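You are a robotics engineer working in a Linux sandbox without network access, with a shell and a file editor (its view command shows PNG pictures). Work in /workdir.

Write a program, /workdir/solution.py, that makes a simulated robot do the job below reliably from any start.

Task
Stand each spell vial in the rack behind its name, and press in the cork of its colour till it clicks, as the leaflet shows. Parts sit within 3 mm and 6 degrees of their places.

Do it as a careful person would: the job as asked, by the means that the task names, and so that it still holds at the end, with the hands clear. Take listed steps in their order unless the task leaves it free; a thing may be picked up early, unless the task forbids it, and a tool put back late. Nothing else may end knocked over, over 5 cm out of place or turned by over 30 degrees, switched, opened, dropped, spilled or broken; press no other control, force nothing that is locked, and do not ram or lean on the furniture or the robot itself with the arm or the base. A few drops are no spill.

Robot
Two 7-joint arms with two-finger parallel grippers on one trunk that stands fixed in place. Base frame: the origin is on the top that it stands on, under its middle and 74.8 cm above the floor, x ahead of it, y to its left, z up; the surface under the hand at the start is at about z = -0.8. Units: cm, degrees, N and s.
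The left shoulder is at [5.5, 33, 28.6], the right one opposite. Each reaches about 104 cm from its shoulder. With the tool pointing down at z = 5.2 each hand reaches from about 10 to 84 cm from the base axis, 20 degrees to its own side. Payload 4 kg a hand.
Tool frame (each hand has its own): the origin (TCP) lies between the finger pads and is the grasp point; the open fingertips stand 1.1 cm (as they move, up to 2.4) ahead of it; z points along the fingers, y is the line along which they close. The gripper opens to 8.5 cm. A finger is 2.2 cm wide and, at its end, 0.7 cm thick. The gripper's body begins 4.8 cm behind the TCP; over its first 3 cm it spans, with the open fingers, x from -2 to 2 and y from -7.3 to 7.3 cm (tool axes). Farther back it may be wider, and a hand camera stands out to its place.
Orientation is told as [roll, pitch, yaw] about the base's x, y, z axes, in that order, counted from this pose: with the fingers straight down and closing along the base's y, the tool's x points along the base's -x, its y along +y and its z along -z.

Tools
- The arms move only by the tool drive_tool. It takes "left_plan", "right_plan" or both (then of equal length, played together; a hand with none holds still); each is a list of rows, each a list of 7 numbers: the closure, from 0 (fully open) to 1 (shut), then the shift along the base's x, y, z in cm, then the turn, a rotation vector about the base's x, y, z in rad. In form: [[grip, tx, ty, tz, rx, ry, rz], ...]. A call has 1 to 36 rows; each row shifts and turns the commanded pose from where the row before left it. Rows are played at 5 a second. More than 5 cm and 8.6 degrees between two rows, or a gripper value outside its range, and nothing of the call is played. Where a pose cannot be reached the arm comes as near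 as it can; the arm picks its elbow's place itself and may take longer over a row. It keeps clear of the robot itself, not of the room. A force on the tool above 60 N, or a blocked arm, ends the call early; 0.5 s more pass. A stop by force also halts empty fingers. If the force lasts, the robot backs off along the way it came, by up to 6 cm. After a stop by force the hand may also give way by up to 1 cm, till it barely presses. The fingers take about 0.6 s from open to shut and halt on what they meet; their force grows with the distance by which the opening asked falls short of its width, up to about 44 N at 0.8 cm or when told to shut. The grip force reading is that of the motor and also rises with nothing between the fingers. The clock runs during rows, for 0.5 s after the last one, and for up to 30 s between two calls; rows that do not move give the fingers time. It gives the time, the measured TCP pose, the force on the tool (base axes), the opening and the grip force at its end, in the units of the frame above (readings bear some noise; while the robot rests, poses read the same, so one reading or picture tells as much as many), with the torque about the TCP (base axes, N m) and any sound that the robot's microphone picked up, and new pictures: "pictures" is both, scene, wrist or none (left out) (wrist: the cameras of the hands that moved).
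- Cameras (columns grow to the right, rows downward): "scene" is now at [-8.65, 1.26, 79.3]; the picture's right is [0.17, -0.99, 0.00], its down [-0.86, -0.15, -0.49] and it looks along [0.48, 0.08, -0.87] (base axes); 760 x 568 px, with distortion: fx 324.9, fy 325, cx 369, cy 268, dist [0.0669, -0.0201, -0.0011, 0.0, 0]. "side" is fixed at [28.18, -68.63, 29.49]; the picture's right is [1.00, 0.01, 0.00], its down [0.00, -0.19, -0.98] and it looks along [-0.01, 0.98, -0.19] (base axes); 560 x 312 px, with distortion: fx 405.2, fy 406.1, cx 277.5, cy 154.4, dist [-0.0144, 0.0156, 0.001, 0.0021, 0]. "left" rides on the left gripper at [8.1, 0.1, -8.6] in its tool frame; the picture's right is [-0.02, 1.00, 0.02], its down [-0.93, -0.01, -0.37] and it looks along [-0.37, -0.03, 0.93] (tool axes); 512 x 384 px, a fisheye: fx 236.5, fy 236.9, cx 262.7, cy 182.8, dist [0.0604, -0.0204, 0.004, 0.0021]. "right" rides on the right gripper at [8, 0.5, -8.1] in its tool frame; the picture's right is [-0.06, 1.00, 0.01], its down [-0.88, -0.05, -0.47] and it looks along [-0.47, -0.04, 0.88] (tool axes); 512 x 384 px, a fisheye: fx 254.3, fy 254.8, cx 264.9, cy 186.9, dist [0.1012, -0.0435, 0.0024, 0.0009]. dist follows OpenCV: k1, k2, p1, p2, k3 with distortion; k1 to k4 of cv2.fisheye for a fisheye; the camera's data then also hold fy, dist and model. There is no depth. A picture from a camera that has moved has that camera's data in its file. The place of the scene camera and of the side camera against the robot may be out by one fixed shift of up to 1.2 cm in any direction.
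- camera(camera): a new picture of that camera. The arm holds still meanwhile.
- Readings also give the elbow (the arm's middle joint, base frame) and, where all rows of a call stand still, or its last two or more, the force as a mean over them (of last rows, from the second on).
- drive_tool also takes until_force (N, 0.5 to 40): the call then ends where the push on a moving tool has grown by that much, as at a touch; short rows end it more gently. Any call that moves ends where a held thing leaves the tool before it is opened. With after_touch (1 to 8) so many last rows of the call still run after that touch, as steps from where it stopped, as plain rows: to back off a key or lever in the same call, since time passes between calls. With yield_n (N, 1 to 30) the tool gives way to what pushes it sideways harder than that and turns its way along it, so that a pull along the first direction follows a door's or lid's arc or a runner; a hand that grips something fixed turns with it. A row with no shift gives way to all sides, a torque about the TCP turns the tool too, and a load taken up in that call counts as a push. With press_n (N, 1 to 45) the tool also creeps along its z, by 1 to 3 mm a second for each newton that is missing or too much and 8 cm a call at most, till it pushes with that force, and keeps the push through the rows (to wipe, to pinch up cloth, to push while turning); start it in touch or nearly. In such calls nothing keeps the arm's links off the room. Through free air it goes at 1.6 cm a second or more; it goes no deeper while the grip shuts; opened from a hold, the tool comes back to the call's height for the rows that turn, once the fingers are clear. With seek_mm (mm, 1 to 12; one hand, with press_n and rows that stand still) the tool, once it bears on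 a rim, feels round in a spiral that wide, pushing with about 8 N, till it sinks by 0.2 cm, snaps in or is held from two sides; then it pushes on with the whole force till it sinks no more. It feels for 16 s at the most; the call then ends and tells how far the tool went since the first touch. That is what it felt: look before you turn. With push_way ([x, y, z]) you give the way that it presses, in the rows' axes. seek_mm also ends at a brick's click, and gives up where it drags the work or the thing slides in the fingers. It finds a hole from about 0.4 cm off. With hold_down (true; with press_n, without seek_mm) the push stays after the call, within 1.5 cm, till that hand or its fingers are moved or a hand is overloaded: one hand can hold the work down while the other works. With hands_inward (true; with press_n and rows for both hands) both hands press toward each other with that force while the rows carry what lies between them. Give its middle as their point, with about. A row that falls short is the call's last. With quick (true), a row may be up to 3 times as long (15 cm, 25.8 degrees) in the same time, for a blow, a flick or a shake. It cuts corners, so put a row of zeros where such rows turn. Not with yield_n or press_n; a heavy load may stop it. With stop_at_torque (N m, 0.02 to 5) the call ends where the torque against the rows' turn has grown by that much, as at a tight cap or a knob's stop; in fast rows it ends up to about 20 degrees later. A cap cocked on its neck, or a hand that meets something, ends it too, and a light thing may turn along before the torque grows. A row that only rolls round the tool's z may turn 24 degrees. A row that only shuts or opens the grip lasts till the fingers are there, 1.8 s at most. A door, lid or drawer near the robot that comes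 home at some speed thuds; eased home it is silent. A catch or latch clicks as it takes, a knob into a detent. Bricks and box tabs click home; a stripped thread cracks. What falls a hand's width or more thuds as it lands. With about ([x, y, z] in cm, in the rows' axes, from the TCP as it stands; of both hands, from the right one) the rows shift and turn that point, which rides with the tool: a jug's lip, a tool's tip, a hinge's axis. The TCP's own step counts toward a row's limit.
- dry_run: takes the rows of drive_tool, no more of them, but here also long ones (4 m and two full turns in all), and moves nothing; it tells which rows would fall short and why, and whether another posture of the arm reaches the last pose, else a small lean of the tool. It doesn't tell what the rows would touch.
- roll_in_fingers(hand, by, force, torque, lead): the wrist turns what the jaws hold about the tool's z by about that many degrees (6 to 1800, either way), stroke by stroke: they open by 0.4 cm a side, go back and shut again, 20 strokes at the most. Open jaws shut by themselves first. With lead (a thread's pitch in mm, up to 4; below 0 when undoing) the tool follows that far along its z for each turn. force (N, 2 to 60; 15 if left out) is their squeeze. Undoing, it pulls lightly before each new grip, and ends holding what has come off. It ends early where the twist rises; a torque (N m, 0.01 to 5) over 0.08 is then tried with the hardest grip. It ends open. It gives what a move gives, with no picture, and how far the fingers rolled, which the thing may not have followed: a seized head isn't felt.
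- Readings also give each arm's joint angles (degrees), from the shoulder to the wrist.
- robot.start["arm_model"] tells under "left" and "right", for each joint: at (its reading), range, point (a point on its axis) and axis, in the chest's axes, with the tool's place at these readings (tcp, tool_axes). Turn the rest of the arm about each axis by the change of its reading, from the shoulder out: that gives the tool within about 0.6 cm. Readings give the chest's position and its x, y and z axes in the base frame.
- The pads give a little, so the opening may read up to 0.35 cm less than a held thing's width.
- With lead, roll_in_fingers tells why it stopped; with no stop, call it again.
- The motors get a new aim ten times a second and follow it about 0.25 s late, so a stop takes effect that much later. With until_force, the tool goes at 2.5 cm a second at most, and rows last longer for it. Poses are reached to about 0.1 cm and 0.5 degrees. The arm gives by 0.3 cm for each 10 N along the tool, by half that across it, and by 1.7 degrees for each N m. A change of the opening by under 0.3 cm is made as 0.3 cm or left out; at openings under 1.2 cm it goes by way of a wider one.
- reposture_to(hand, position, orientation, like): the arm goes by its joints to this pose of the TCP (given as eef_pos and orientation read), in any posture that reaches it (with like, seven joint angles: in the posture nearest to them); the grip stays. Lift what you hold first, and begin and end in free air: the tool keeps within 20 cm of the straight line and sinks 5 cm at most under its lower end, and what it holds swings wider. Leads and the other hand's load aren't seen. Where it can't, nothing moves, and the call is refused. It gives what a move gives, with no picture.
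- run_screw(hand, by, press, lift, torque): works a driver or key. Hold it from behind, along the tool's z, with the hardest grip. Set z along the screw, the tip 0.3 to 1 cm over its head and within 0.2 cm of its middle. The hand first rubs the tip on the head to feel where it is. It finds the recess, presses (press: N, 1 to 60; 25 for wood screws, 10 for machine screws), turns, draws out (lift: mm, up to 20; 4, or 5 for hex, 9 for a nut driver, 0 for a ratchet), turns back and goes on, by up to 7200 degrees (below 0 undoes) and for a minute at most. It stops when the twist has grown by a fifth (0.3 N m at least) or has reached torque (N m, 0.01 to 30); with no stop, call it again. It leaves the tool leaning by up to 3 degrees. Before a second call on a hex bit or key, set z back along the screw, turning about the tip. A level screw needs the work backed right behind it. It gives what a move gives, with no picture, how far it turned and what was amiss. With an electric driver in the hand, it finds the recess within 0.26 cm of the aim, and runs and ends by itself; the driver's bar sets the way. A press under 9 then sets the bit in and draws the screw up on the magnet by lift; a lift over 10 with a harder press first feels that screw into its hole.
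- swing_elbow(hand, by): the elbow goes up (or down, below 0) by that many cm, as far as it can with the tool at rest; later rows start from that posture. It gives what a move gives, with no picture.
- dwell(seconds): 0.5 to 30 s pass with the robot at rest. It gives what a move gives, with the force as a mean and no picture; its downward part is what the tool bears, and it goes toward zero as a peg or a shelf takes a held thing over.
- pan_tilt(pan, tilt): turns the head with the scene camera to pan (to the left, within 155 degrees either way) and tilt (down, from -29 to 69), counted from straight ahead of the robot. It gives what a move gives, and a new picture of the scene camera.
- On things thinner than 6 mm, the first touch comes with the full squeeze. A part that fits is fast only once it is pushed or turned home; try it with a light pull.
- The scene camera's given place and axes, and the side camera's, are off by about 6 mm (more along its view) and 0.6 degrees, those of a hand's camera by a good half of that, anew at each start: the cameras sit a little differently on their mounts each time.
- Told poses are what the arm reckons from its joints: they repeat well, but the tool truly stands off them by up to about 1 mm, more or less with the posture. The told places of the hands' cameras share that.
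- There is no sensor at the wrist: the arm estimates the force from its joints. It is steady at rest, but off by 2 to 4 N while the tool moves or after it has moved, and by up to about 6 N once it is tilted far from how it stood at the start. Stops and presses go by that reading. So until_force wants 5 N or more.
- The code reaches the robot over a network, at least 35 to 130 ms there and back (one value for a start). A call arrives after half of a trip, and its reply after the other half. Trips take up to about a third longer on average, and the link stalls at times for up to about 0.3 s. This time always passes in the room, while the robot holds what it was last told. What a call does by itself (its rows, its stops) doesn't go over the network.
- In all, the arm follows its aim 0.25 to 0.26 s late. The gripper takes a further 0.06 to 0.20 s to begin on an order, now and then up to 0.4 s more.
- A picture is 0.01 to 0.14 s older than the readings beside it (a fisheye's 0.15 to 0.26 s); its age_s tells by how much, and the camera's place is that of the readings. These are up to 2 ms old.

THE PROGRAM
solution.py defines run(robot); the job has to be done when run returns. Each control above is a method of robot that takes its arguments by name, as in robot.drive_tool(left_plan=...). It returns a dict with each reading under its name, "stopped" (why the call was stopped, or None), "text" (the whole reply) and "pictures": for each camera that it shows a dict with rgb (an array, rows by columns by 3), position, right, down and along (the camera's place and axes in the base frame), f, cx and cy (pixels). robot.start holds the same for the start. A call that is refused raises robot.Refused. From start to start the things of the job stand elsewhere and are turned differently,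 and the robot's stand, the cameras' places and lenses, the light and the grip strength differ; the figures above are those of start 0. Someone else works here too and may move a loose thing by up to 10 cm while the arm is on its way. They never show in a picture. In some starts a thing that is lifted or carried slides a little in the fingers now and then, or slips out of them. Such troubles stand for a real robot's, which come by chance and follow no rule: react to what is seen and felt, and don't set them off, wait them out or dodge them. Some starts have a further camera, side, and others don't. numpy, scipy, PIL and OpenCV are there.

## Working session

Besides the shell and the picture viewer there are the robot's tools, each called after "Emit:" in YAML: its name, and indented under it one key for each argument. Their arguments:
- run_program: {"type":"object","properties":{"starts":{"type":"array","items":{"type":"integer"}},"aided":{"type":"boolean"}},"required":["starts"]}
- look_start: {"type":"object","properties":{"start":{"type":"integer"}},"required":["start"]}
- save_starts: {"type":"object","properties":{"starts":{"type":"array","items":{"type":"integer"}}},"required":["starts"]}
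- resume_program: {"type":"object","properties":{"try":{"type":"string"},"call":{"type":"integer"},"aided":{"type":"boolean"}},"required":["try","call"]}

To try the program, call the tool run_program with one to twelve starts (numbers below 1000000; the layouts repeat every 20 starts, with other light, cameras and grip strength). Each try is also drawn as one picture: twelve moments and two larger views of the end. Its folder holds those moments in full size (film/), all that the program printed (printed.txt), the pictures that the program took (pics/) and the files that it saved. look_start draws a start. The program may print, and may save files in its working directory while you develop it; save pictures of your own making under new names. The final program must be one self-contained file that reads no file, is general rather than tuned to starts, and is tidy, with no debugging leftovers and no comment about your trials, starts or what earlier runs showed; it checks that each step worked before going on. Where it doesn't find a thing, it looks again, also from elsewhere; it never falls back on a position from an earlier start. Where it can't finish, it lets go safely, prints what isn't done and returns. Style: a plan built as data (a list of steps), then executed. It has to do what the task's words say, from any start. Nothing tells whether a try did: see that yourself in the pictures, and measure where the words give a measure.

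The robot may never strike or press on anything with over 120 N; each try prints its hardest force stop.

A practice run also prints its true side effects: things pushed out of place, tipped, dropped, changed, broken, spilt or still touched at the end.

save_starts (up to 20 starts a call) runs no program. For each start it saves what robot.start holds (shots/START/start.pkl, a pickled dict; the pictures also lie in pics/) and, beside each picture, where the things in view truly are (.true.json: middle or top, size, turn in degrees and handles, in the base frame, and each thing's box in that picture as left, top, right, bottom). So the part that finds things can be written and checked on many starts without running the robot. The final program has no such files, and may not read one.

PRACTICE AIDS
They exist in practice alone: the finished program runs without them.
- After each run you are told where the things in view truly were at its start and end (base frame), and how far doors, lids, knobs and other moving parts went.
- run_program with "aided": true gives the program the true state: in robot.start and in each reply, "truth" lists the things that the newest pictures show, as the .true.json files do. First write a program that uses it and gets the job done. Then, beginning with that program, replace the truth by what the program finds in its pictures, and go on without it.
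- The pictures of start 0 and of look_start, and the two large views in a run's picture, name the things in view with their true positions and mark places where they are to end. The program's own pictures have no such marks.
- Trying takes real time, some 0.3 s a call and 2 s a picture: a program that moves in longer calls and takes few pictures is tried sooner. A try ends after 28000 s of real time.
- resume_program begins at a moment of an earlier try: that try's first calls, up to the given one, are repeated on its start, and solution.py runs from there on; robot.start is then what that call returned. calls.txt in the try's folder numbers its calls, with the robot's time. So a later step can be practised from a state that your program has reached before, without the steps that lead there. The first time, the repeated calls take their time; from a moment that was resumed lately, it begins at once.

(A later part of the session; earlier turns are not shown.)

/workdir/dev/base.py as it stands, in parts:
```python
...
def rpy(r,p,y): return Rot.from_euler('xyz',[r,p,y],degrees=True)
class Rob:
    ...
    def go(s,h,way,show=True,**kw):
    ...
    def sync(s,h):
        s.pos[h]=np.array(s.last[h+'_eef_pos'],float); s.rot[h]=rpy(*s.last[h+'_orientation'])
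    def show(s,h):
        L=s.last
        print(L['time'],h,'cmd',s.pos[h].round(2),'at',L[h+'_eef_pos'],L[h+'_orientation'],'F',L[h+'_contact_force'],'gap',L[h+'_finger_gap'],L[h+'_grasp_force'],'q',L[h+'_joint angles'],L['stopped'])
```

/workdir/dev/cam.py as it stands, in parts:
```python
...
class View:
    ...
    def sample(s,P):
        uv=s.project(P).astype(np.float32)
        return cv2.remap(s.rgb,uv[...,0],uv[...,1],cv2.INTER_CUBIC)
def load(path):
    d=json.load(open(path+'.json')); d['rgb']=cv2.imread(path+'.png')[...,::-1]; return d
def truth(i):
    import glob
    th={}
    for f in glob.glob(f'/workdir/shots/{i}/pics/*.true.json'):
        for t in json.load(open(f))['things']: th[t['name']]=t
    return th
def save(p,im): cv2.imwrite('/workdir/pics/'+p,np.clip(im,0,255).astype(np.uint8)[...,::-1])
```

```bash
cd /workdir && python3 -c "
import pickle
for i in range(20):
    s=pickle.load(open(f'shots/{i}/start.pkl','rb'))
    print(i,s['left_joint angles'],s['left_elbow'],s['right_joint angles'],s['arm_model']['left']['point'][0],s['arm_model']['right']['point'][0],s['pictures']['scene']['position'],[ (round(s['pictures'][h]['f']),(s['pictures'][h]['position']-s[h+'_eef_pos']).round(1).tolist(),s['pictures'][h]['along'].round(2).tolist()) for h in ('left','right')])
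" | cut -c1-330
cat dev/base.py > solution.py; cat >> solution.py <<'EOF'
def run(robot):
    R=Rob(robot)
    h='right'
    T={t['name']:t for t in robot.start['truth']}
    S=[(None,)]*3
    def look(p,r=None,pic='wrist'):
        R.go(h,[(p,r)]+S,pictures=pic)
        if np.linalg.norm(R.pos[h]-R.last[h+'_eef_pos'])>.4: R.sync(h); print('SHORT',extra(R.last))
        return R.last
    def extra(r): return [l for l in r['text'].split('\n') if not l.startswith(('left_','right_','chest','head'))]
    def dry(hh,p,r):
        rv=(r*R.rot[hh].inv()).as_rotvec()
        d=np.array(p)-R.pos[hh]
        print('DRY',hh,p,r.as_euler('xyz',degrees=True).round(),robot.dry_run(**{hh+'_plan':[[0,d[0],d[1],0,*rv],[0,0,0,d[2],0,0,0]]})['text'])
    a=np.radians(T['vial rack']['yaw']); ex=np.array([np.cos(a),np.sin(a)]); ey=np.array([-np.sin(a),np.cos(a)])
    c=np.array(T['vial rack']['centre'][:2])
    look([36,-30,15],rpy(0,0,-12),'none'); robot.camera(camera='side')
    look([36,-30,15],rpy(0,0,-102),'none'); robot.camera(camera='side')
    R.go(h,[(None,None,0.5)]+S); robot.camera(camera='side')
    R.go(h,[(None,None,0.72)]+S); robot.camera(camera='side')
    R.go(h,[(None,None,0)]+S)
    v=T['marigold vial']['centre'][:2]
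    look([*v,14],rpy(0,0,-10))
    R.last=robot.swing_elbow(hand=h,by=10); R.show(h); print(extra(R.last))
    look([*v,5.5])
    for g in (0.5,0.65):
        R.go(h,[(None,None,g)]+S,pictures='wrist')
    R.go(h,[(None,None,1)]+S,pictures='wrist')
    robot.camera(camera='side')
    look([*v,11])
    hole=c+12.5*ex+1.6*ey
    look([*hole,11])
    look([*hole,9.6])
    r=R.go(h,[([*hole,5.0],None,None,0.3)],until_force=8,pictures='wrist'); print(extra(r))
    R.sync(h)
    if R.pos[h][2]>8:
        r=R.go(h,S,press_n=10,seek_mm=5,pictures='wrist'); print(extra(r))
        R.sync(h)
    R.go(h,[(None,None,0.5)]+S,pictures='wrist')
    r=look([*hole,12]); print([t for t in r['truth'] if t['name'] in('marigold vial','vial rack')])
    v=T['ash vial']['centre'][:2]
    look([*v,14]);look([*v,5.5]); R.go(h,[(None,None,0.75)]+S,pictures='wrist');look([*v,11],None,'none')
    hole=c-7.5*ex+1.6*ey+[.2,.1]
    look([*(hole+6*ey),11],None,'none');look([*hole,11],None,'none')
    r=R.go(h,[([*hole,5.0],None,None,0.3)],until_force=8,pictures='wrist'); print(extra(r))
    R.sync(h)
    if R.pos[h][2]>8:
        r=R.go(h,S,press_n=10,seek_mm=5,pictures='wrist'); print(extra(r))
        R.sync(h)
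    R.go(h,[(None,None,0.5)]+S,pictures='wrist')
    r=look([*hole,15]); print([t for t in r['truth'] if t['name'] in('ash vial','vial rack')])
    look([30,5,15],rpy(0,0,-10),'none')
    for p in ([9.7,2.4,2],[11.7,1.5,2],[14,0,2],[10.9,8.5,2],[5.2,22.4,6],[14,31.5,6],[9.3,13.9,6],[11.7,25.3,2],[16.2,31.9,6]):
        for yaw in (0,-90,-170):
            dry(h,p,rpy(0,0,yaw))
    look([40,-25,25],rpy(0,0,-20),'none')
    h='left'
    R.last=robot.swing_elbow(hand=h,by=10); R.show(h); print(extra(R.last),R.last['left_elbow'])
    look([36,20,20],rpy(0,0,0)); look([36,5,20],rpy(0,0,0))
    R.last=robot.swing_elbow(hand=h,by=10); R.show(h); print(extra(R.last),R.last['left_elbow'])
    for p in ([9.7,2.4,2],[10.1,-6.4,2],[1.3,-12.8,6],[3.3,-21.6,6],[14,-26.8,6],[49.7,43.9,6],[30,35,6],[32,41,6]):
        for yaw in (0,90,170):
            dry(h,p,rpy(0,0,yaw))
    look([48,38,15],rpy(0,0,0));look([48,38,15],rpy(0,0,60));look([33,36,15],rpy(0,0,30));print(R.last['left_elbow']);look([36,10,15],rpy(0,0,0));print(R.last['left_elbow'])
EOF
```

```text
0 [-87.1, -23.8, -46.0, 115.5, -17.1, 81.9, -134.1] [4.4, 15.71, 66.91] [44.0, 20.0, -2.1, 80.7, 0.8, 79.2, 133.8] [6.0, 33.0, -12.83] [6.0, -33.0, -12.83] [-8.65  1.26 79.3 ] [(236, [-8.1, 0.1, 8.6], [0.37, -0.03, -0.93]), (254, [-8.0, 0.5, 8.1], [0.47, -0.04, -0.88])]
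1 [-127.9, -46.5, -73.6, 92.7, -45.0, 100.0, -128.8] [24.21, 8.01, 57.11] [20.0, 22.2, -18.9, 73.1, 7.1, 85.8, 141.9] [6.0, 33.0, -12.83] [6.0, -33.0, -12.83] [-9.03  1.75 79.05] [(258, [-8.0, 0.6, 8.3], [0.4, 0.06, -0.91]), (245, [-8.1, 0.3, 8.0], [0.5, 0.0, -0.87])]
2 [-6.8, 14.4, -36.0, 92.7, 8.7, 75.6, 149.5] [15.98, 34.81, 69.42] [-6.9, 20.8, -42.3, 95.5, 14.8, 69.4, 141.2] [6.0, 33.0, -12.83] [6.0, -33.0, -12.83] [-9.44  0.12 78.56] [(265, [-8.5, -0.3, 8.4], [0.41, 0.0, -0.91]), (270, [-7.7, -0.3, 8.6], [0.37, -0.07, -0.93])]
3 [20.0, 18.4, 43.9, 94.8, -13.3, 72.1, -153.4] [19.2, 29.0, 68.41] [52.3, 25.5, 3.7, 76.6, -1.6, 77.8, 131.3] [6.0, 33.0, -12.83] [6.0, -33.0, -12.83] [-9.31  1.39 78.76] [(252, [-7.9, -0.3, 8.5], [0.49, -0.07, -0.87]), (266, [-8.5, 0.2, 8.5], [0.43, 0.05, -0.9])]
4 [-101.2, -29.6, -55.6, 120.1, -24.6, 78.8, -125.5] [9.3, 11.99, 64.9] [49.4, 24.3, 0.0, 74.0, 0.1, 81.6, 130.6] [6.0, 33.0, -12.83] [6.0, -33.0, -12.83] [-9.65  1.1  78.48] [(259, [-8.3, 0.5, 8.1], [0.48, -0.01, -0.88]), (258, [-7.9, 0.5, 8.0], [0.46, -0.05, -0.89])]
5 [101.8, -23.6, 68.2, 102.0, 21.8, 87.4, 143.6] [10.2, 48.8, 67.39] [26.3, 12.3, -15.3, 89.5, 3.4, 78.7, 138.0] [6.0, 33.0, -12.83] [6.0, -33.0, -12.83] [-9.34  1.55 78.77] [(264, [-8.2, 0.1, 8.0], [0.47, 0.03, -0.88]), (255, [-7.9, -0.0, 8.0], [0.37, 0.0, -0.93])]
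6 [-2.2, 22.3, -42.7, 86.3, 15.3, 77.4, 138.3] [21.51, 34.3, 67.69] [-8.0, 16.0, -40.3, 89.2, 10.5, 78.6, 146.7] [6.0, 33.0, -12.83] [6.0, -33.0, -12.83] [-9.44 -1.59 78.7 ] [(244, [-8.2, -0.4, 8.5], [0.41, -0.04, -0.91]), (254, [-7.7, -0.0, 8.3], [0.39, 0.02, -0.92])]
7 [6.4, 13.9, 34.2, 90.9, -7.8, 77.6, -151.2] [16.48, 32.5, 69.28] [47.7, 19.4, 3.1, 76.6, -1.0, 84.1, 135.3] [6.0, 33.0, -12.83] [6.0, -33.0, -12.83] [-8.53  1.78 79.51] [(272, [-8.1, 0.5, 8.2], [0.42, -0.01, -0.91]), (256, [-8.4, -0.0, 8.2], [0.37, 0.06, -0.93])]
8 [19.2, 3.1, 28.8, 95.0, -1.5, 82.3, -170.2] [8.62, 32.69, 70.6] [36.3, 16.2, -7.9, 84.4, 2.2, 79.7, 135.7] [6.0, 33.0, -12.83] [6.0, -33.0, -12.83] [-9.11  1.41 78.92] [(276, [-8.1, 0.4, 8.1], [0.45, -0.0, -0.89]), (246, [-7.9, 0.5, 8.0], [0.39, 0.0, -0.92])]
9 [-129.6, -34.3, -66.4, 98.8, -31.2, 95.5, -115.8] [20.72, 13.81, 62.99] [42.9, 21.6, -3.7, 87.2, 1.5, 71.3, 133.3] [6.0, 33.0, -12.83] [6.0, -33.0, -12.83] [-8.63  2.32 79.55] [(251, [-8.4, 0.5, 8.4], [0.47, -0.05, -0.88]), (271, [-8.2, 0.2, 8.6], [0.37, 0.06, -0.93])]
10 [21.9, 16.3, 54.8, 98.4, -13.9, 72.6, -144.0] [17.66, 29.2, 68.79] [50.0, 27.1, -0.5, 80.2, 0.2, 72.8, 129.6] [6.0, 33.0, -12.83] [6.0, -33.0, -12.83] [-8.86  1.85 79.22] [(256, [-8.4, 0.2, 8.3], [0.39, 0.04, -0.92]), (249, [-8.1, 0.4, 8.6], [0.37, -0.07, -0.93])]
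11 [-12.4, 7.3, 25.9, 90.5, -3.2, 83.0, -141.4] [11.41, 34.81, 70.29] [49.1, 23.4, 0.9, 76.5, -0.3, 80.1, 131.9] [6.0, 33.0, -12.83] [6.0, -33.0, -12.83] [-9.28  4.73 80.06] [(254, [-8.4, 0.3, 8.0], [0.36, 0.02, -0.93]), (271, [-7.6, -0.6, 8.1], [0.49, 0.0, -0.87])]
12 [38.9, 25.7, 63.8, 95.0, -23.8, 74.3, -150.7] [21.21, 21.88, 66.29] [20.4, 22.3, -18.0, 75.1, 6.8, 83.7, 142.0] [6.0, 33.0, -12.83] [6.0, -33.0, -12.83] [-9.23  0.78 78.75] [(236, [-8.2, 0.4, 8.3], [0.35, 0.04, -0.93]), (265, [-7.7, -0.5, 8.2], [0.41, -0.0, -0.91])]
13 [19.2, 11.4, -22.9, 87.3, 4.4, 82.2, 137.7] [13.78, 30.91, 69.89] [-15.8, 32.5, -51.5, 86.5, 26.0, 73.5, 141.4] [6.0, 33.0, -12.83] [6.0, -33.0, -12.83] [-8.98 -0.38 78.93] [(246, [-7.7, -0.4, 8.0], [0.38, -0.05, -0.92]), (271, [-7.8, 0.1, 8.1], [0.5, -0.0, -0.86])]
14 [11.5, 19.7, 32.1, 81.4, -10.5, 81.8, -159.4] [20.4, 30.71, 68.08] [39.1, 18.0, -5.7, 86.2, 1.8, 75.9, 135.0] [6.0, 33.0, -12.83] [6.0, -33.0, -12.83] [-8.89  1.21 79.08] [(248, [-7.9, -0.5, 8.4], [0.47, 0.02, -0.88]), (271, [-7.8, 0.2, 8.5], [0.48, 0.0, -0.88])]
15 [8.3, 23.8, -32.7, 84.5, 13.0, 75.4, 137.9] [22.59, 31.19, 67.19] [-32.3, 32.2, -69.1, 87.8, 30.3, 80.8, 141.3] [6.0, 33.0, -12.83] [6.0, -33.0, -12.83] [-7.94  0.98 79.96] [(266, [-8.1, 0.1, 8.3], [0.45, 0.04, -0.89]), (252, [-8.3, -0.5, 8.2], [0.46, -0.05, -0.89])]
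16 [43.2, 23.6, 60.8, 90.5, -21.0, 78.1, -160.1] [19.31, 21.68, 66.9] [5.0, 24.4, -33.4, 92.9, 14.3, 67.0, 138.3] [6.0, 33.0, -12.83] [6.0, -33.0, -12.83] [-7.6  -1.25 80.39] [(259, [-8.0, -0.2, 8.4], [0.37, -0.02, -0.93]), (269, [-7.6, 0.3, 8.1], [0.44, -0.04, -0.9])]
17 [-16.1, 12.9, -42.6, 96.6, 9.0, 74.0, 151.8] [14.39, 36.21, 69.68] [19.5, 27.0, -22.9, 81.7, 10.6, 73.5, 136.9] [6.0, 33.0, -12.83] [6.0, -33.0, -12.83] [-9.05 -0.72 78.9 ] [(265, [-8.2, 0.4, 8.2], [0.35, -0.05, -0.94]), (269, [-7.8, -0.0, 8.6], [0.39, -0.05, -0.92])]
18 [-44.7, 21.2, -58.4, 103.3, 19.7, 66.4, 159.9] [15.9, 44.0, 68.01] [12.1, 35.3, -28.7, 66.5, 16.3, 82.0, 141.5] [6.0, 33.0, -12.83] [6.0, -33.0, -12.83] [-8.08 -0.89 79.79] [(268, [-8.0, -0.6, 8.3], [0.35, 0.03, -0.93]), (258, [-8.2, 0.2, 8.0], [0.49, 0.01, -0.87])]
19 [-10.6, 16.7, -22.4, 93.4, 6.6, 71.1, 166.8] [17.49, 35.79, 69.0] [6.7, 22.4, -32.3, 85.9, 12.1, 75.2, 139.8] [6.0, 33.0, -12.83] [6.0, -33.0, -12.83] [-8.26  3.01 80.16] [(271, [-7.7, -0.1, 8.2], [0.51, -0.02, -0.86]), (241, [-7.5, -0.1, 8.2], [0.44, 0.03, -0.9])]
```

Emit:
run_program:
  starts: [0]
  aided: true

```text
start 0: the program ran to its end; ended at 85 s after 93 calls; force stops 0; side effects: none; picture: runs/004_start0/film.png
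truly, at the start (base frame, cm): salt vial middle [28.2, 35.5, 2.9], turned -138.0 degrees; ash vial middle [46.6, -9.9, 2.9], turned -94.0 degrees; sage vial middle [20.3, 30.4, 2.9], turned 67.0 degrees; rose vial middle [17.6, 1.4, 2.9], turned 91.0 degrees; lavender vial middle [48.6, 35.0, 2.9], turned -146.0 degrees; marigold vial middle [38.4, -16.5, 2.9], turned 162.0 degrees; black cork middle [18.8, 13.3, 0.4], turned -99.0 degrees; white cork middle [39.6, 28.3, 0.4], turned -112.0 degrees; green cork middle [26.7, -8.1, 0.4], turned -114.0 degrees; red cork middle [27.9, 4.6, 0.4], turned -86.0 degrees; purple cork middle [46.1, 13.9, 0.4], turned -90.0 degrees; yellow cork middle [44.5, 4.4, 0.4], turned 30.0 degrees; vial rack middle [36.7, 9.5, 1.0], turned -97.0 degrees; leaflet middle [63.5, 3.8, 12.4], turned -97.0 degrees
truly, at the end (base frame, cm): salt vial middle [28.2, 35.5, 2.9], turned -138.0 degrees; ash vial middle [39.2, 16.7, 3.9], turned -94.0 degrees; sage vial middle [20.3, 30.4, 2.9], turned 67.0 degrees; rose vial middle [17.6, 1.4, 2.9], turned 91.0 degrees; lavender vial middle [48.6, 35.0, 2.9], turned -146.0 degrees; marigold vial middle [36.7, -3.1, 3.9], turned 162.0 degrees; black cork middle [18.8, 13.3, 0.4], turned -99.0 degrees; white cork middle [39.6, 28.3, 0.4], turned -112.0 degrees; green cork middle [26.7, -8.1, 0.4], turned -114.0 degrees; red cork middle [27.9, 4.6, 0.4], turned -86.0 degrees; purple cork middle [46.1, 13.9, 0.4], turned -90.0 degrees; yellow cork middle [44.5, 4.4, 0.4], turned 30.0 degrees; vial rack middle [36.7, 9.5, 1.0], turned -97.0 degrees; leaflet middle [63.5, 3.8, 12.4], turned -97.0 degrees; votive candle middle [38.8, -42.0, 0.9], turned -64.0 degrees; candle cup middle [27.1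, -39.3, 0.4], turned -102.0 degrees
ere; it does with the tool turned by [-15.0, 0.0, 0.0] degrees about the base axes)
DRY left [14, -26.8, 6] [ 0.  0. 90.] left hand would fall short: row 1, 2 (row 1: joint 6, 7 at its end (1 is at the shoulder); short by 32.9 cm and 77.0 degrees; no clear posture reaches the last pose from here; it does with the tool turned by [-11.0, 11.0, 0.0] degrees about the base axes)
DRY left [14, -26.8, 6] [  0.   0. 170.] left hand would fall short: row 1, 2 (row 1: joint 6, 7 at its end (1 is at the shoulder); short by 34.9 cm and 153.0 degrees; no clear posture reaches the last pose from here; it does with the tool turned by [-9.0, 12.0, 0.0] degrees about the base axes)
DRY left [49.7, 43.9, 6] [0. 0. 0.] every row is in reach
DRY left [49.7, 43.9, 6] [ 0.  0. 90.] left hand would fall short: row 1, 2 (row 1: joint 6, 7 at its end (1 is at the shoulder); short by 8.7 cm and 19.0 degrees; another posture of the arm reaches the last pose)
DRY left [49.7, 43.9, 6] [  0.   0. 170.] left hand would fall short: row 1, 2 (row 1: joint 6, 7 at its end (1 is at the shoulder); short by 30.6 cm and 127.0 degrees; another posture of the arm reaches the last pose)
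DRY left [30, 35, 6] [0. 0. 0.] every row is in reach
DRY left [30, 35, 6] [ 0.  0. 90.] every row is in reach
DRY left [30, 35, 6] [  0.   0. 170.] left hand would fall short: row 1, 2 (row 1: joint 6, 7 at its end (1 is at the shoulder); short by 22.9 cm and 129.0 degrees; another posture of the arm reaches the last pose)
DRY left [32, 41, 6] [0. 0. 0.] every row is in reach
DRY left [32, 41, 6] [ 0.  0. 90.] every row is in reach
DRY left [32, 41, 6] [  0.   0. 170.] left hand would fall short: row 1, 2 (row 1: joint 6, 7 at its end (1 is at the shoulder); short by 25.7 cm and 122.0 degrees; another posture of the arm reaches the last pose)
77.9 left cmd [48. 38. 15.] at [47.94, 37.91, 15.01] [0.0, 0.0, 0.1] F [0.5, -3.2, -1.2] gap 8.53 0.1 q [-144.2, -48.6, -101.8, 103.4, -50.4, 72.4, -123.4] None
80.7 left cmd [48. 38. 15.] at [47.97, 37.95, 15.01] [0.0, -0.1, 59.9] F [1.1, -0.8, -0.8] gap 8.53 0.1 q [-142.5, -59.4, -88.5, 103.3, -59.8, 84.5, -175.2] None
82.7 left cmd [33. 36. 15.] at [32.98, 35.93, 15.04] [0.0, 0.0, 30.0] F [1.5, -0.6, -1.2] gap 8.53 0.1 q [-127.8, -46.4, -80.4, 129.1, -49.4, 70.1, -136.7] None
[24.09, 7.89, 57.1]
85.1 left cmd [36. 10. 15.] at [35.96, 9.89, 14.98] [-0.1, 0.0, 0.0] F [0.4, 0.3, -1.5] gap 8.53 0.1 q [-94.3, -56.4, -86.5, 111.4, -57.4, 81.1, -155.8] None
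[7.51, -2.39, 51.3]
```

```bash
cd /workdir/runs/004_start0; sed 's/right cmd//; s/ hand would fall short//; s/(1 is at the shoulder)//; s/degrees about the base axes//; s/reaches the last pose//; s/right joints allow a turn about the tool.s z of//' printed.txt | cut -c1-230 | head -74
cd /workdir/dev; cat > t3.py <<'EOF'
from cam import *
import glob
fs=sorted(glob.glob('/workdir/runs/004_start0/pics/*side.png'))
out=[]
for f in fs[1:5]:
    v=View(load(f[:-4]))
    a=np.radians(-12); ex=np.array([np.cos(a),np.sin(a),0])
    u,w=np.meshgrid(np.arange(-12,10,1/16),np.arange(28,-3,-1/16))
    im=np.clip(v.sample(np.array([36,-30,15])+u[...,None]*ex+w[...,None]*[0,0,1]),0,255)
    im=(255*(im/255)**.7).astype(np.uint8).copy()
    for x in range(-12,10):
        for y in range(-3,28): cv2.circle(im,((x+12)*16,(28-y)*16),0 if x%5 or y%5 else 2,(0,255,255) if x%5 or y%5 else (255,0,0),-1)
    out.append(im)
top=np.hstack(out)
v=View(load(fs[0][:-4])); b=[]
for y0 in (0,33):
    u,w=np.meshgrid(np.arange(-20,24,1/8),np.arange(46,-4,-1/8))
    im=np.clip(v.sample(np.stack([u,u*0+y0,w],-1)),0,255).astype(np.uint8).copy()
    for x in range(-20,24,5):
        for y in range(0,46,5): cv2.circle(im,((x+20)*8,(46-y)*8),2 if x==0 else 1,(255,0,0),-1)
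    b.append(im)
u,w=np.meshgrid(np.arange(-20,24,1/8),np.arange(46,-4,-1/8)); a=np.radians(-7); ex=np.array([np.cos(a),np.sin(a),0]); ey=np.array([-np.sin(a),np.cos(a),0])
im=np.clip(v.sample(np.array([63.5,3.8,-.8])-21*ey+u[...,None]*ex+w[...,None]*[0,0,1]),0,255).astype(np.uint8).copy()
for x in range(-20,24,5):
    for y in range(0,46,5): cv2.circle(im,((x+20)*8,(46-y)*8),2 if x==0 else 1,(255,0,0),-1)
b+=[im,im*0]
save('a.png',np.vstack([top,np.hstack(b)]))
EOF
python3 t3.py
```

```text
2.8  [ 36. -30.  15.] at [35.95, -30.06, 15.04] [0.0, 0.1, -11.9] F [0.0, -0.2, -0.2] gap 8.53 0.0 q [13.8, 12.7, 10.0, 126.1, -3.4, 41.5, 166.7] None
6.5  [ 36. -30.  15.] at [36.04, -30.05, 15.03] [-0.1, 0.1, -102.0] F [0.2, -0.9, 0.0] gap 8.53 0.1 q [28.3, 13.5, 27.6, 126.4, -9.5, 42.1, 83.7] None
8.3  [ 36. -30.  15.] at [36.04, -30.04, 15.04] [-0.1, 0.1, -101.9] F [0.1, -0.9, 0.2] gap 4.29 0.0 q [28.3, 13.5, 27.6, 126.4, -9.5, 42.1, 83.7] None
10.0  [ 36. -30.  15.] at [36.04, -30.04, 15.04] [-0.1, 0.1, -101.9] F [0.1, -0.7, 0.2] gap 2.35 0.1 q [28.3, 13.5, 27.6, 126.4, -9.5, 42.1, 83.7] None
12.1  [ 36. -30.  15.] at [36.04, -30.05, 15.04] [-0.1, 0.1, -101.9] F [0.0, -0.8, 0.0] gap 8.53 0.0 q [28.3, 13.5, 27.6, 126.4, -9.5, 42.1, 83.7] None
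15.6  [ 38.4 -16.5  14. ] at [38.38, -16.59, 14.02] [-0.2, 0.1, -9.9] F [0.2, -0.9, -0.7] gap 8.53 0.1 q [28.1, 20.7, 1.8, 116.2, -0.8, 43.3, 144.3] None
16.5  [ 38.4 -16.5  14. ] at [38.38, -16.59, 14.03] [-0.2, 0.1, -9.9] F [0.2, -0.6, -0.4] gap 8.53 0.0 q [28.1, 20.7, 1.8, 116.2, -0.8, 43.3, 144.3] None
['time: 16.5', 'right hand out of reach, approached as far as the arm can: row 1']
18.1  [ 38.4 -16.5   5.5] at [38.42, -16.59, 5.51] [-0.2, 0.1, -9.9] F [0.3, -1.7, 0.2] gap 8.53 0.1 q [28.6, 31.6, 2.5, 121.3, -2.7, 27.4, 146.1] None
19.9  [ 38.4 -16.5   5.5] at [38.43, -16.58, 5.53] [-0.2, 0.1, -9.9] F [0.1, -1.8, 0.2] gap 4.32 0.1 q [28.6, 31.5, 2.5, 121.3, -2.7, 27.4, 146.1] None
21.5  [ 38.4 -16.5   5.5] at [38.43, -16.58, 5.53] [-0.2, 0.1, -9.9] F [0.0, -1.8, 0.2] gap 3.05 0.0 q [28.6, 31.5, 2.5, 121.3, -2.7, 27.4, 146.1] None
23.1  [ 38.4 -16.5   5.5] at [38.43, -16.58, 5.53] [-0.2, 0.1, -9.9] F [0.1, -1.9, 0.4] gap 2.48 43.4 q [28.6, 31.5, 2.5, 121.3, -2.7, 27.4, 146.1] None
24.7  [ 38.4 -16.5  11. ] at [38.36, -16.62, 11.08] [-0.2, 0.1, -9.9] F [-0.5, -0.1, -2.0] gap 2.48 44.3 q [28.4, 24.1, 2.2, 118.4, -1.3, 37.6, 144.8] None
26.5  [36.76 -3.1  11.  ] at [36.73, -3.18, 11.05] [-0.1, 0.1, -9.9] F [-0.9, -0.8, -1.2] gap 2.48 43.2 q [45.9, 30.4, 2.7, 106.2, -2.0, 43.6, 128.0] None
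27.9  [36.76 -3.1   9.6 ] at [36.77, -3.2, 9.64] [-0.1, 0.1, -9.9] F [-0.1, 0.1, 0.0] gap 2.48 43.5 q [45.6, 31.9, 2.4, 107.0, -1.9, 41.3, 128.0] None
31.3  [36.76 -3.1   5.  ] at [36.77, -3.19, 6.52] [-0.2, 0.1, -9.9] F [-0.1, -0.2, 0.8] gap 2.48 43.9 q [45.1, 35.5, 1.7, 108.4, -1.6, 36.5, 127.7] stopped in row 14 (right hand): the force on the tool changed by as much as was as
['time: 31.3', ": [360.0, -110.0]", "stopped in row 14 (right hand): the force on the tool changed by as much as was asked; the commanded pose now lies on the row's line, as far along as the tool got"]
33.0  [36.77 -3.19  6.52] at [36.77, -3.18, 6.52] [-0.2, 0.1, -9.9] F [0.2, 0.1, 0.3] gap 4.24 0.0 q [45.1, 35.5, 1.7, 108.3, -1.6, 36.5, 127.7] None
34.6  [36.76 -3.1  12.  ] at [36.78, -3.12, 11.99] [-0.1, 0.0, -9.9] F [0.3, -0.2, -0.9] gap 4.24 0.0 q [44.8, 29.5, 1.1, 105.5, -0.7, 45.1, 126.8] None
[{'name': 'marigold vial', 'centre': [36.7, -3.1, 3.9], 'size': [2.5, 2.5, 7.5], 'yaw': 162.0, 'tilt': 0, 'foot_top_z': [0.2, 7.7]}, {'name': 'vial rack', 'centre': [36.7, 9.5, 1.0], 'size': [32.0, 8.5, 3.6], 'yaw': -97.0, 'tilt':
36.4  [46.6 -9.9 14. ] at [46.57, -9.89, 13.96] [-0.1, 0.0, -9.9] F [-0.3, -0.6, 0.1] gap 4.24 0.2 q [30.8, 31.6, 1.8, 96.7, -1.1, 51.8, 141.6] None
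38.0  [46.6 -9.9  5.5] at [46.6, -9.89, 5.49] [-0.1, 0.0, -9.9] F [-1.2, -0.4, 0.3] gap 4.24 0.0 q [30.9, 39.8, 2.0, 101.2, -1.9, 39.1, 142.3] None
40.0  [46.6 -9.9  5.5] at [46.6, -9.9, 5.5] [-0.1, 0.0, -9.9] F [-0.7, 0.0, 0.1] gap 2.48 17.4 q [30.9, 39.8, 2.0, 101.2, -1.9, 39.1, 142.3] None
41.6  [46.6 -9.9 11. ] at [46.6, -9.95, 10.98] [-0.2, 0.0, -9.9] F [0.3, -0.9, -2.2] gap 2.48 17.6 q [30.5, 34.3, 1.4, 98.6, -1.0, 47.2, 141.5] None
44.0  [45.36 16.12 11.  ] at [45.29, 16.11, 11.01] [-0.1, 0.0, -9.9] F [-0.1, -1.9, -0.8] gap 2.48 17.5 q [52.6, 53.3, 3.1, 58.6, -2.6, 68.3, 120.3] None
45.5  [39.4  16.85 11.  ] at [39.42, 16.82, 11.04] [-0.1, 0.0, -9.9] F [1.2, -0.5, -1.0] gap 2.48 17.4 q [57.2, 49.3, 2.4, 67.3, -2.0, 63.6, 115.3] None
48.0  [39.4  16.85  5.  ] at [39.41, 16.9, 9.11] [-0.1, 0.0, -9.9] F [0.4, 0.2, 1.0] gap 2.48 17.3 q [57.1, 50.7, 2.0, 68.2, -1.7, 61.2, 115.1] stopped in row 9 (right hand): the force on the tool changed by as much as was asked; 
['time: 48.0', ": [320.0, -90.0]", "stopped in row 9 (right hand): the force on the tool changed by as much as was asked; the commanded pose now lies on the row's line, as far along as the tool got"]
54.0  [39.41 16.9   9.11] at [39.09, 16.75, 6.48] [-0.4, 0.2, -10.4] F [-1.3, -0.2, 1.3] gap 2.48 16.7 q [56.8, 52.5, 1.2, 69.7, -1.2, 58.3, 114.2] stopped in row 3 (right hand): it sank and bears again, or is held from two sides;
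['time: 54.0', ": [320.0, -90.0]", 'the right tool went since the first touch: [-0.31, -0.14, -2.61]', 'stopped in row 3 (right hand): it sank and bears again, or is held from two sides; the commanded pose is now the measured one'
55.8  [39.09 16.75  6.48] at [39.1, 16.75, 6.49] [-0.4, 0.2, -10.4] F [-1.0, 0.4, 0.5] gap 4.29 0.0 q [56.8, 52.5, 1.2, 69.7, -1.2, 58.3, 114.2] None
57.4  [39.4  16.85 15.  ] at [39.43, 16.91, 15.0] [-0.4, 0.2, -10.4] F [0.5, -0.5, 0.1] gap 4.29 0.2 q [56.2, 47.3, 0.3, 63.5, -0.3, 69.7, 113.7] None
[{'name': 'ash vial', 'centre': [39.2, 16.7, 3.9], 'size': [2.5, 2.5, 7.5], 'yaw': -94.0, 'tilt': 0, 'foot_top_z': [0.2, 7.7]}, {'name': 'vial rack', 'centre': [36.7, 9.5, 1.0], 'size': [32.0, 8.5, 3.6], 'yaw': -97.0, 'tilt': 0, '
59.4  [30.  5. 15.] at [30.02, 5.06, 14.99] [-0.1, 0.1, -10.0] F [-0.7, -0.3, 0.1] gap 4.29 0.1 q [57.7, 29.0, 0.2, 99.2, -0.2, 52.0, 112.6] None
DRY right [9.7, 2.4, 2] [0. 0. 0.] right: row 2 (row 2: the arm would meet the robot's body; short by 3.3 cm and 0.0 degrees; no clear posture  from here; it does with the tool turned by [-15.0, 0.0, 0.0] )
DRY right [9.7, 2.4, 2] [  0.   0. -90.] right: row 2 (row 2: the arm would meet the robot's body; short by 0.8 cm and 0.0 degrees; no clear posture  from here; it does with the tool turned by [0.0, 15.0, 0.0] )
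DRY right [9.7, 2.4, 2] [   0.    0. -170.] every row is in reach
DRY right [11.7, 1.5, 2] [0. 0. 0.] every row is in reach
DRY right [11.7, 1.5, 2] [  0.   0. -90.] every row is in reach
DRY right [11.7, 1.5, 2] [   0.    0. -170.] every row is in reach
DRY right [14, 0, 2] [0. 0. 0.] every row is in reach
DRY right [14, 0, 2] [  0.   0. -90.] every row is in reach
DRY right [14, 0, 2] [   0.    0. -170.] every row is in reach
DRY right [10.9, 8.5, 2] [0. 0. 0.] every row is in reach
DRY right [10.9, 8.5, 2] [  0.   0. -90.] every row is in reach
DRY right [10.9, 8.5, 2] [   0.    0. -170.] every row is in reach
DRY right [5.2, 22.4, 6] [0. 0. 0.] right: row 1, 2 (row 1: the arm would meet the other arm; short by 8.2 cm and 2.0 degrees; no clear posture  from here; it does with the tool turned by [11.0, 11.0, 0.0] )
DRY right [5.2, 22.4, 6] [  0.   0. -90.] right: row 1, 2 (row 1: the arm would meet the other arm; short by 7.1 cm and 19.0 degrees; no clear posture  from here; it does with the tool turned by [21.0, 21.0, 0.0] )
DRY right [5.2, 22.4, 6] [   0.    0. -170.] right: row 1, 2 (row 1: the arm would meet the other arm; short by 6.8 cm and 36.0 degrees; no clear posture  from here; it does with the tool turned by [15.0, 3.0, 0.0] )
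DRY right [14, 31.5, 6] [0. 0. 0.] right: row 1, 2 (row 1: the arm would meet the other arm; short by 8.0 cm and 2.0 degrees; no clear posture  from here)
DRY right [14, 31.5, 6] [  0.   0. -90.] right: row 1, 2 (row 1: the arm would meet the other arm; short by 8.1 cm and 21.0 degrees; no clear posture  from here)
DRY right [14, 31.5, 6] [   0.    0. -170.] right: row 1, 2 (row 1: the arm would meet the other arm; short by 5.4 cm and 28.0 degrees; no clear posture  from here; it does with the tool turned by [30.0, 5.0, 0.0] )
DRY right [9.3, 13.9, 6] [0. 0. 0.] every row is in reach
DRY right [9.3, 13.9, 6] [  0.   0. -90.] every row is in reach
DRY right [9.3, 13.9, 6] [   0.    0. -170.] every row is in reach
DRY right [11.7, 25.3, 2] [0. 0. 0.] right: row 1, 2 (row 1: the arm would meet the other arm; short by 4.4 cm and 2.0 degrees; no clear posture  from here; it does with the tool turned by [11.0, 11.0, 0.0] )
DRY right [11.7, 25.3, 2] [  0.   0. -90.] right: row 1, 2 (row 1: the arm would meet the other arm; short by 5.6 cm and 16.0 degrees; no clear posture  from here; it does with the tool turned by [0.0, 30.0, 0.0] )
DRY right [11.7, 25.3, 2] [   0.    0. -170.] right: row 1, 2 (row 1: the arm would meet the other arm; short by 4.4 cm and 26.0 degrees; no clear posture  from here; it does with the tool turned by [30.0, 5.0, 0.0] )
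DRY right [16.2, 31.9, 6] [0. 0. 0.] right: row 1, 2 (row 1: the arm would meet the other arm; short by 6.6 cm and 2.0 degrees; no clear posture  from here; it does with the tool turned by [21.0, 21.0, 0.0] )
DRY right [16.2, 31.9, 6] [  0.   0. -90.] right: row 1, 2 (row 1: the arm would meet the other arm; short by 5.8 cm and 15.0 degrees; no clear posture  from here; it does with the tool turned by [21.0, 21.0, 0.0] )
DRY right [16.2, 31.9, 6] [   0.    0. -170.] right: row 1, 2 (row 1: the arm would meet the other arm; short by 2.1 cm and 11.0 degrees; no clear posture  from here; it does with the tool turned by [9.0, 12.0, 0.0] )
64.5  [ 40. -25.  25.] at [40.01, -24.96, 25.05] [0.2, 0.0, -20.0] F [-0.4, 0.5, -0.6] gap 4.29 0.1 q [22.8, 9.2, 11.4, 107.7, -2.2, 63.3, 149.5] None
67.0 left cmd [26.44 37.62 31.32] at [26.42, 37.63, 31.29] [0.0, 0.0, 0.2] F [-0.9, -0.4, 0.2] gap 8.53 0.1 q [-37.1, -13.6, -17.6, 116.2, -4.2, 76.9, -159.3] None
['time: 67.0', 'left hand out of reach, approached as far as the arm can: row 1'] [-2.42, 27.41, 69.41]
70.1 left cmd [36. 20. 20.] at [35.99, 19.98, 19.94] [0.0, 0.0, 0.2] F [2.5, 0.5, -0.6] gap 8.53 0.1 q [-100.5, -32.7, -94.1, 115.3, -35.9, 66.7, -158.6] None
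72.1 left cmd [36.  5. 20.] at [35.92, 4.94, 19.95] [0.0, -0.1, 0.1] F [1.9, -0.2, 0.5] gap 8.53 0.1 q [-90.4, -52.2, -87.0, 101.2, -52.4, 85.5, -169.0] None
73.2 left cmd [36.  5. 20.] at [35.93, 4.96, 19.96] [0.0, 0.0, 0.2] F [1.6, 0.4, -0.5] gap 8.53 0.1 q [-91.0, -45.3, -95.4, 101.2, -46.3, 78.3, -174.9] None
['time: 73.2', 'left hand out of reach, approached as far as the arm can: row 1'] [5.31, 2.61, 57.7]
DRY left [9.7, 2.4, 2] [0. 0. 0.] left: row 1, 2 (row 1: the arm would meet the robot's body; short by 16.4 cm and 0.0 degrees; no clear posture  from here; it does with the tool turned by [-11.0, 11.0, 0.0] )
DRY left [9.7, 2.4, 2] [ 0.  0. 90.] left: row 1, 2 (row 1: joint 6, 7 at its end ; short by 19.7 cm and 67.0 degrees; no clear posture  from here)
DRY left [9.7, 2.4, 2] [  0.   0. 170.] left: row 1, 2 (row 1: joint 6, 7 at its end ; short by 22.8 cm and 146.0 degrees; another posture of the arm )
DRY left [10.1, -6.4, 2] [0. 0. 0.] left: row 1, 2 (row 1: the arm would meet the robot's body; short by 19.9 cm and 0.0 degrees; another posture of the arm )
DRY left [10.1, -6.4, 2] [ 0.  0. 90.] left: row 1, 2 (row 1: joint 6, 7 at its end ; short by 22.4 cm and 71.0 degrees; another posture of the arm )
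DRY left [10.1, -6.4, 2] [  0.   0. 170.] left: row 1, 2 (row 1: joint 6, 7 at its end ; short by 24.8 cm and 148.0 degrees; another posture of the arm )
```

View /workdir/pics/a.png

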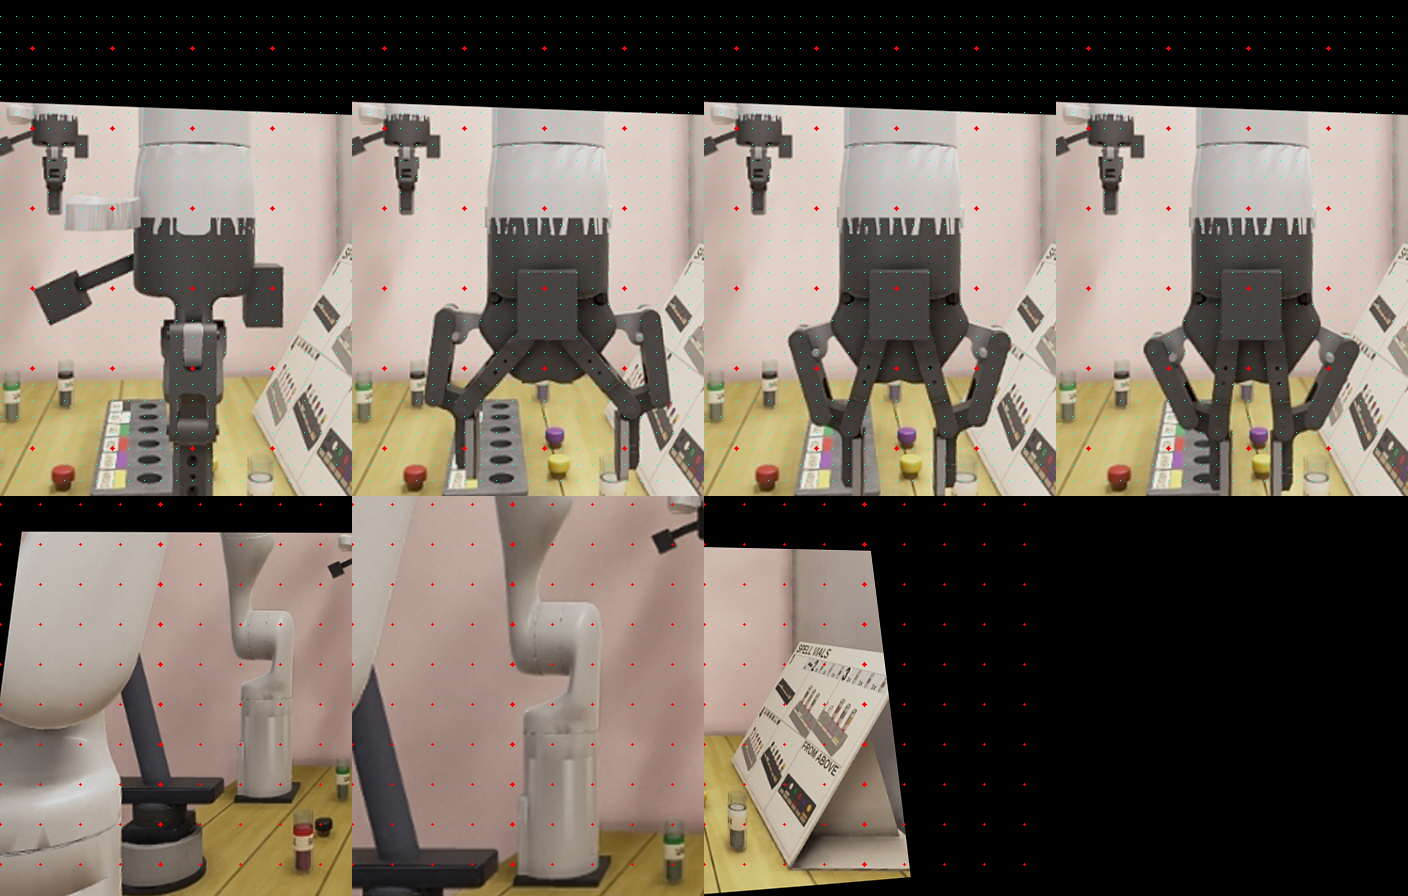

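```bash
cd /workdir/dev; cat > t4.py <<'EOF'
from cam import *
out=[]
for i in range(20):
    v=View(load(f'/workdir/shots/{i}/pics/000_scene')); T=truth(i); z=T['vial rack']['foot_top_z'][0]
    k=2.8
    y,x=np.meshgrid(np.arange(75,-65,-1/k),np.arange(85,-15,-1/k))
    im=np.clip(v.sample(np.stack([x,y,x*0+z],-1)),0,255).astype(np.uint8).copy()
    px=lambda p:(int((75-p[1])*k),int((85-p[0])*k))
    for n,t in T.items():
        if n.endswith(' vial'): cv2.circle(im,px(t['centre']),int(10*k),(0,0,255),1)
    s=pickle.load(open(f'/workdir/shots/{i}/start.pkl','rb'))
    cv2.circle(im,px(s['left_eef_pos']),3,(255,0,0),-1); cv2.circle(im,px([6,33]),13,(255,0,0),1)
    cv2.putText(im,str(i),(4,16),0,.6,(0,0,0),2)
    out.append(im)
save('a.png',np.vstack([np.hstack(out[i:i+4]) for i in range(0,20,4)]))
EOF
python3 t4.py
```

```text
(no output)
```

View /workdir/pics/a.png

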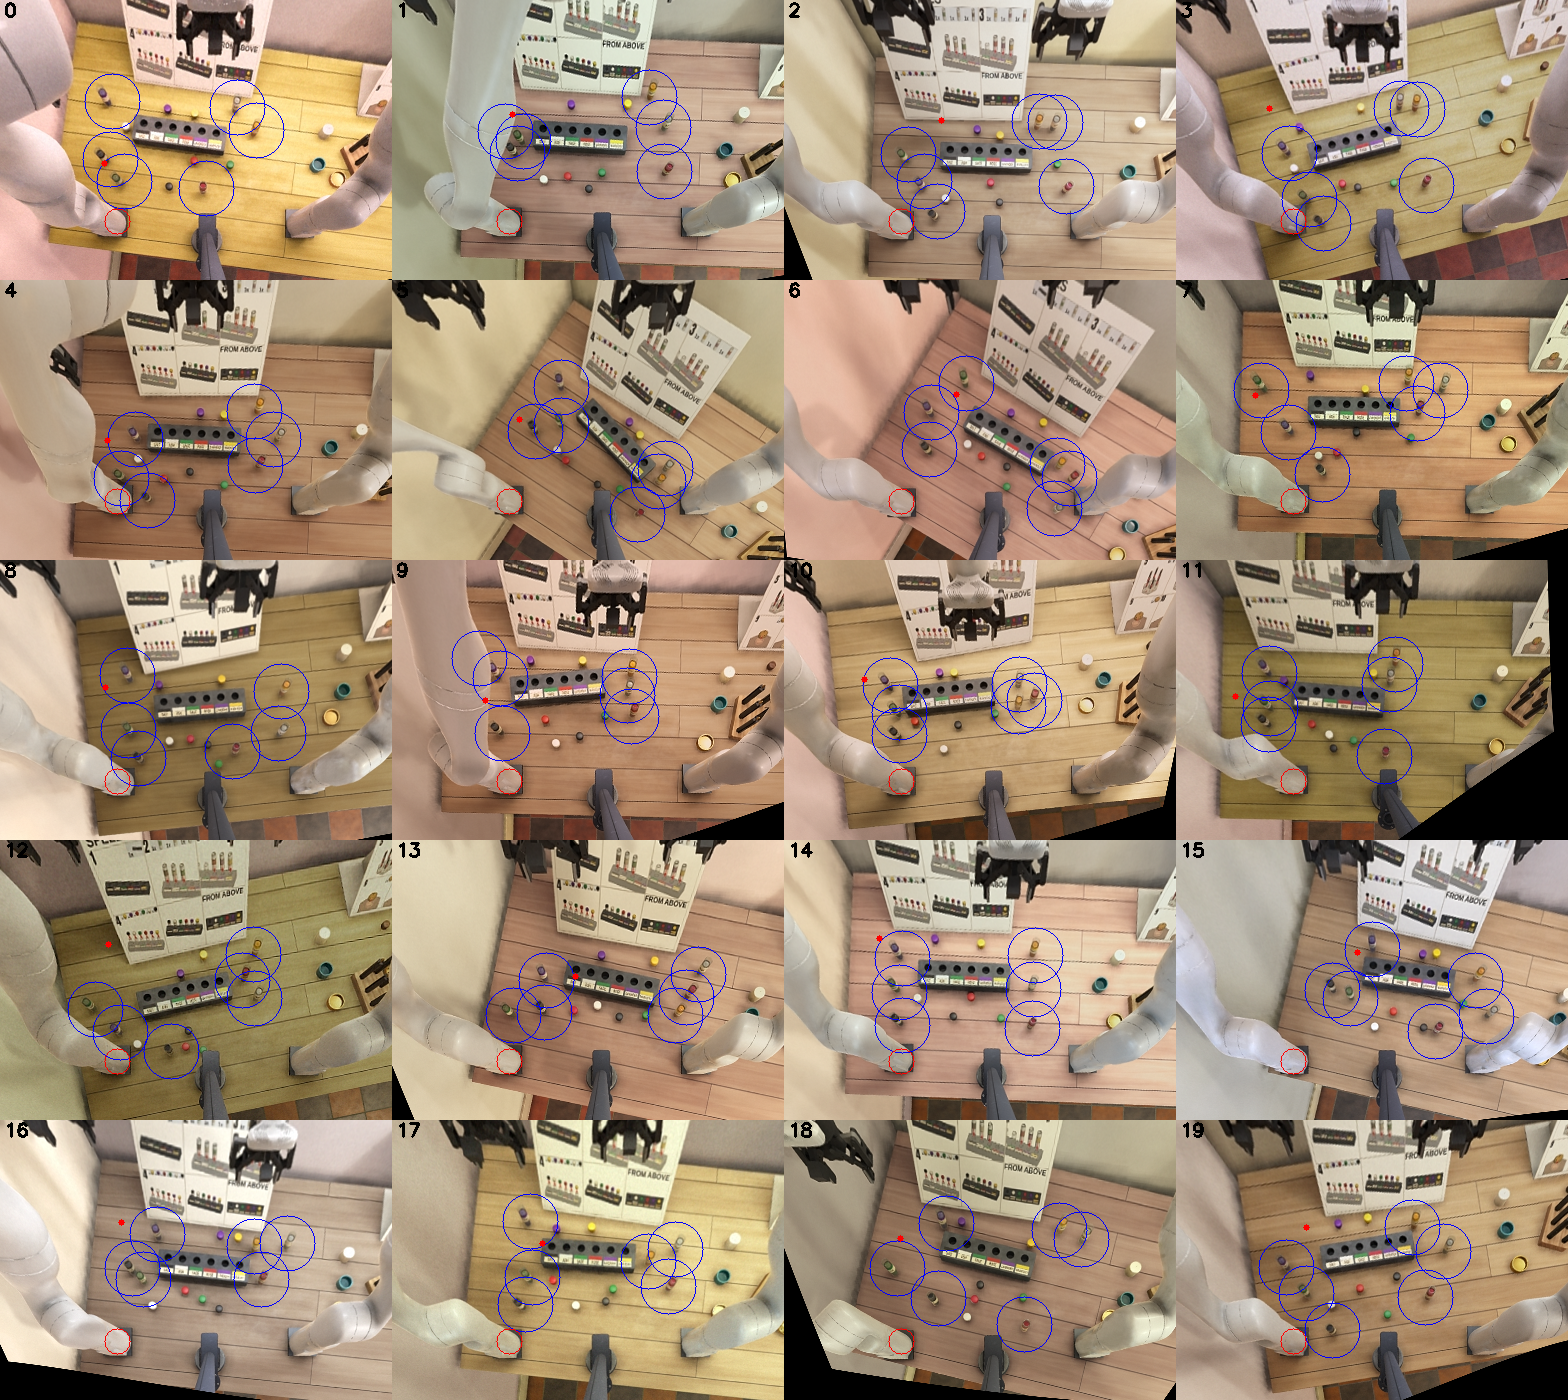

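Emit:
save_starts:
  starts: [20,21,22,23,24,25,26,27,28,29,30,31,32,33,34,35,36,37,38,39]

```text
shots/20: start.pkl, pics/000_scene.true.json, pics/000_right.true.json, pics/000_left.true.json, pics/000_side.true.json
shots/21: start.pkl, pics/000_scene.true.json, pics/000_right.true.json, pics/000_left.true.json, pics/000_side.true.json
shots/22: start.pkl, pics/000_scene.true.json, pics/000_right.true.json, pics/000_left.true.json, pics/000_side.true.json
shots/23: start.pkl, pics/000_scene.true.json, pics/000_right.true.json, pics/000_left.true.json, pics/000_side.true.json
shots/24: start.pkl, pics/000_scene.true.json, pics/000_right.true.json, pics/000_left.true.json, pics/000_side.true.json
shots/25: start.pkl, pics/000_scene.true.json, pics/000_right.true.json, pics/000_left.true.json, pics/000_side.true.json
shots/26: start.pkl, pics/000_scene.true.json, pics/000_right.true.json, pics/000_left.true.json, pics/000_side.true.json
shots/27: start.pkl, pics/000_scene.true.json, pics/000_right.true.json, pics/000_left.true.json, pics/000_side.true.json
shots/28: start.pkl, pics/000_scene.true.json, pics/000_right.true.json, pics/000_left.true.json, pics/000_side.true.json
shots/29: start.pkl, pics/000_scene.true.json, pics/000_right.true.json, pics/000_left.true.json, pics/000_side.true.json
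shots/30: start.pkl, pics/000_scene.true.json, pics/000_right.true.json, pics/000_left.true.json, pics/000_side.true.json
shots/31: start.pkl, pics/000_scene.true.json, pics/000_right.true.json, pics/000_left.true.json, pics/000_side.true.json
shots/32: start.pkl, pics/000_scene.true.json, pics/000_right.true.json, pics/000_left.true.json, pics/000_side.true.json
shots/33: start.pkl, pics/000_scene.true.json, pics/000_right.true.json, pics/000_left.true.json, pics/000_side.true.json
shots/34: start.pkl, pics/000_scene.true.json, pics/000_right.true.json, pics/000_left.true.json, pics/000_side.true.json
shots/35: start.pkl, pics/000_scene.true.json, pics/000_right.true.json, pics/000_left.true.json, pics/000_side.true.json
shots/36: start.pkl, pics/000_scene.true.json, pics/000_right.true.json, pics/000_left.true.json, pics/000_side.true.json
shots/37: start.pkl, pics/000_scene.true.json, pics/000_right.true.json, pics/000_left.true.json, pics/000_side.true.json
shots/38: start.pkl, pics/000_scene.true.json, pics/000_right.true.json, pics/000_left.true.json, pics/000_side.true.json
shots/39: start.pkl, pics/000_scene.true.json, pics/000_right.true.json, pics/000_left.true.json, pics/000_side.true.json
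```

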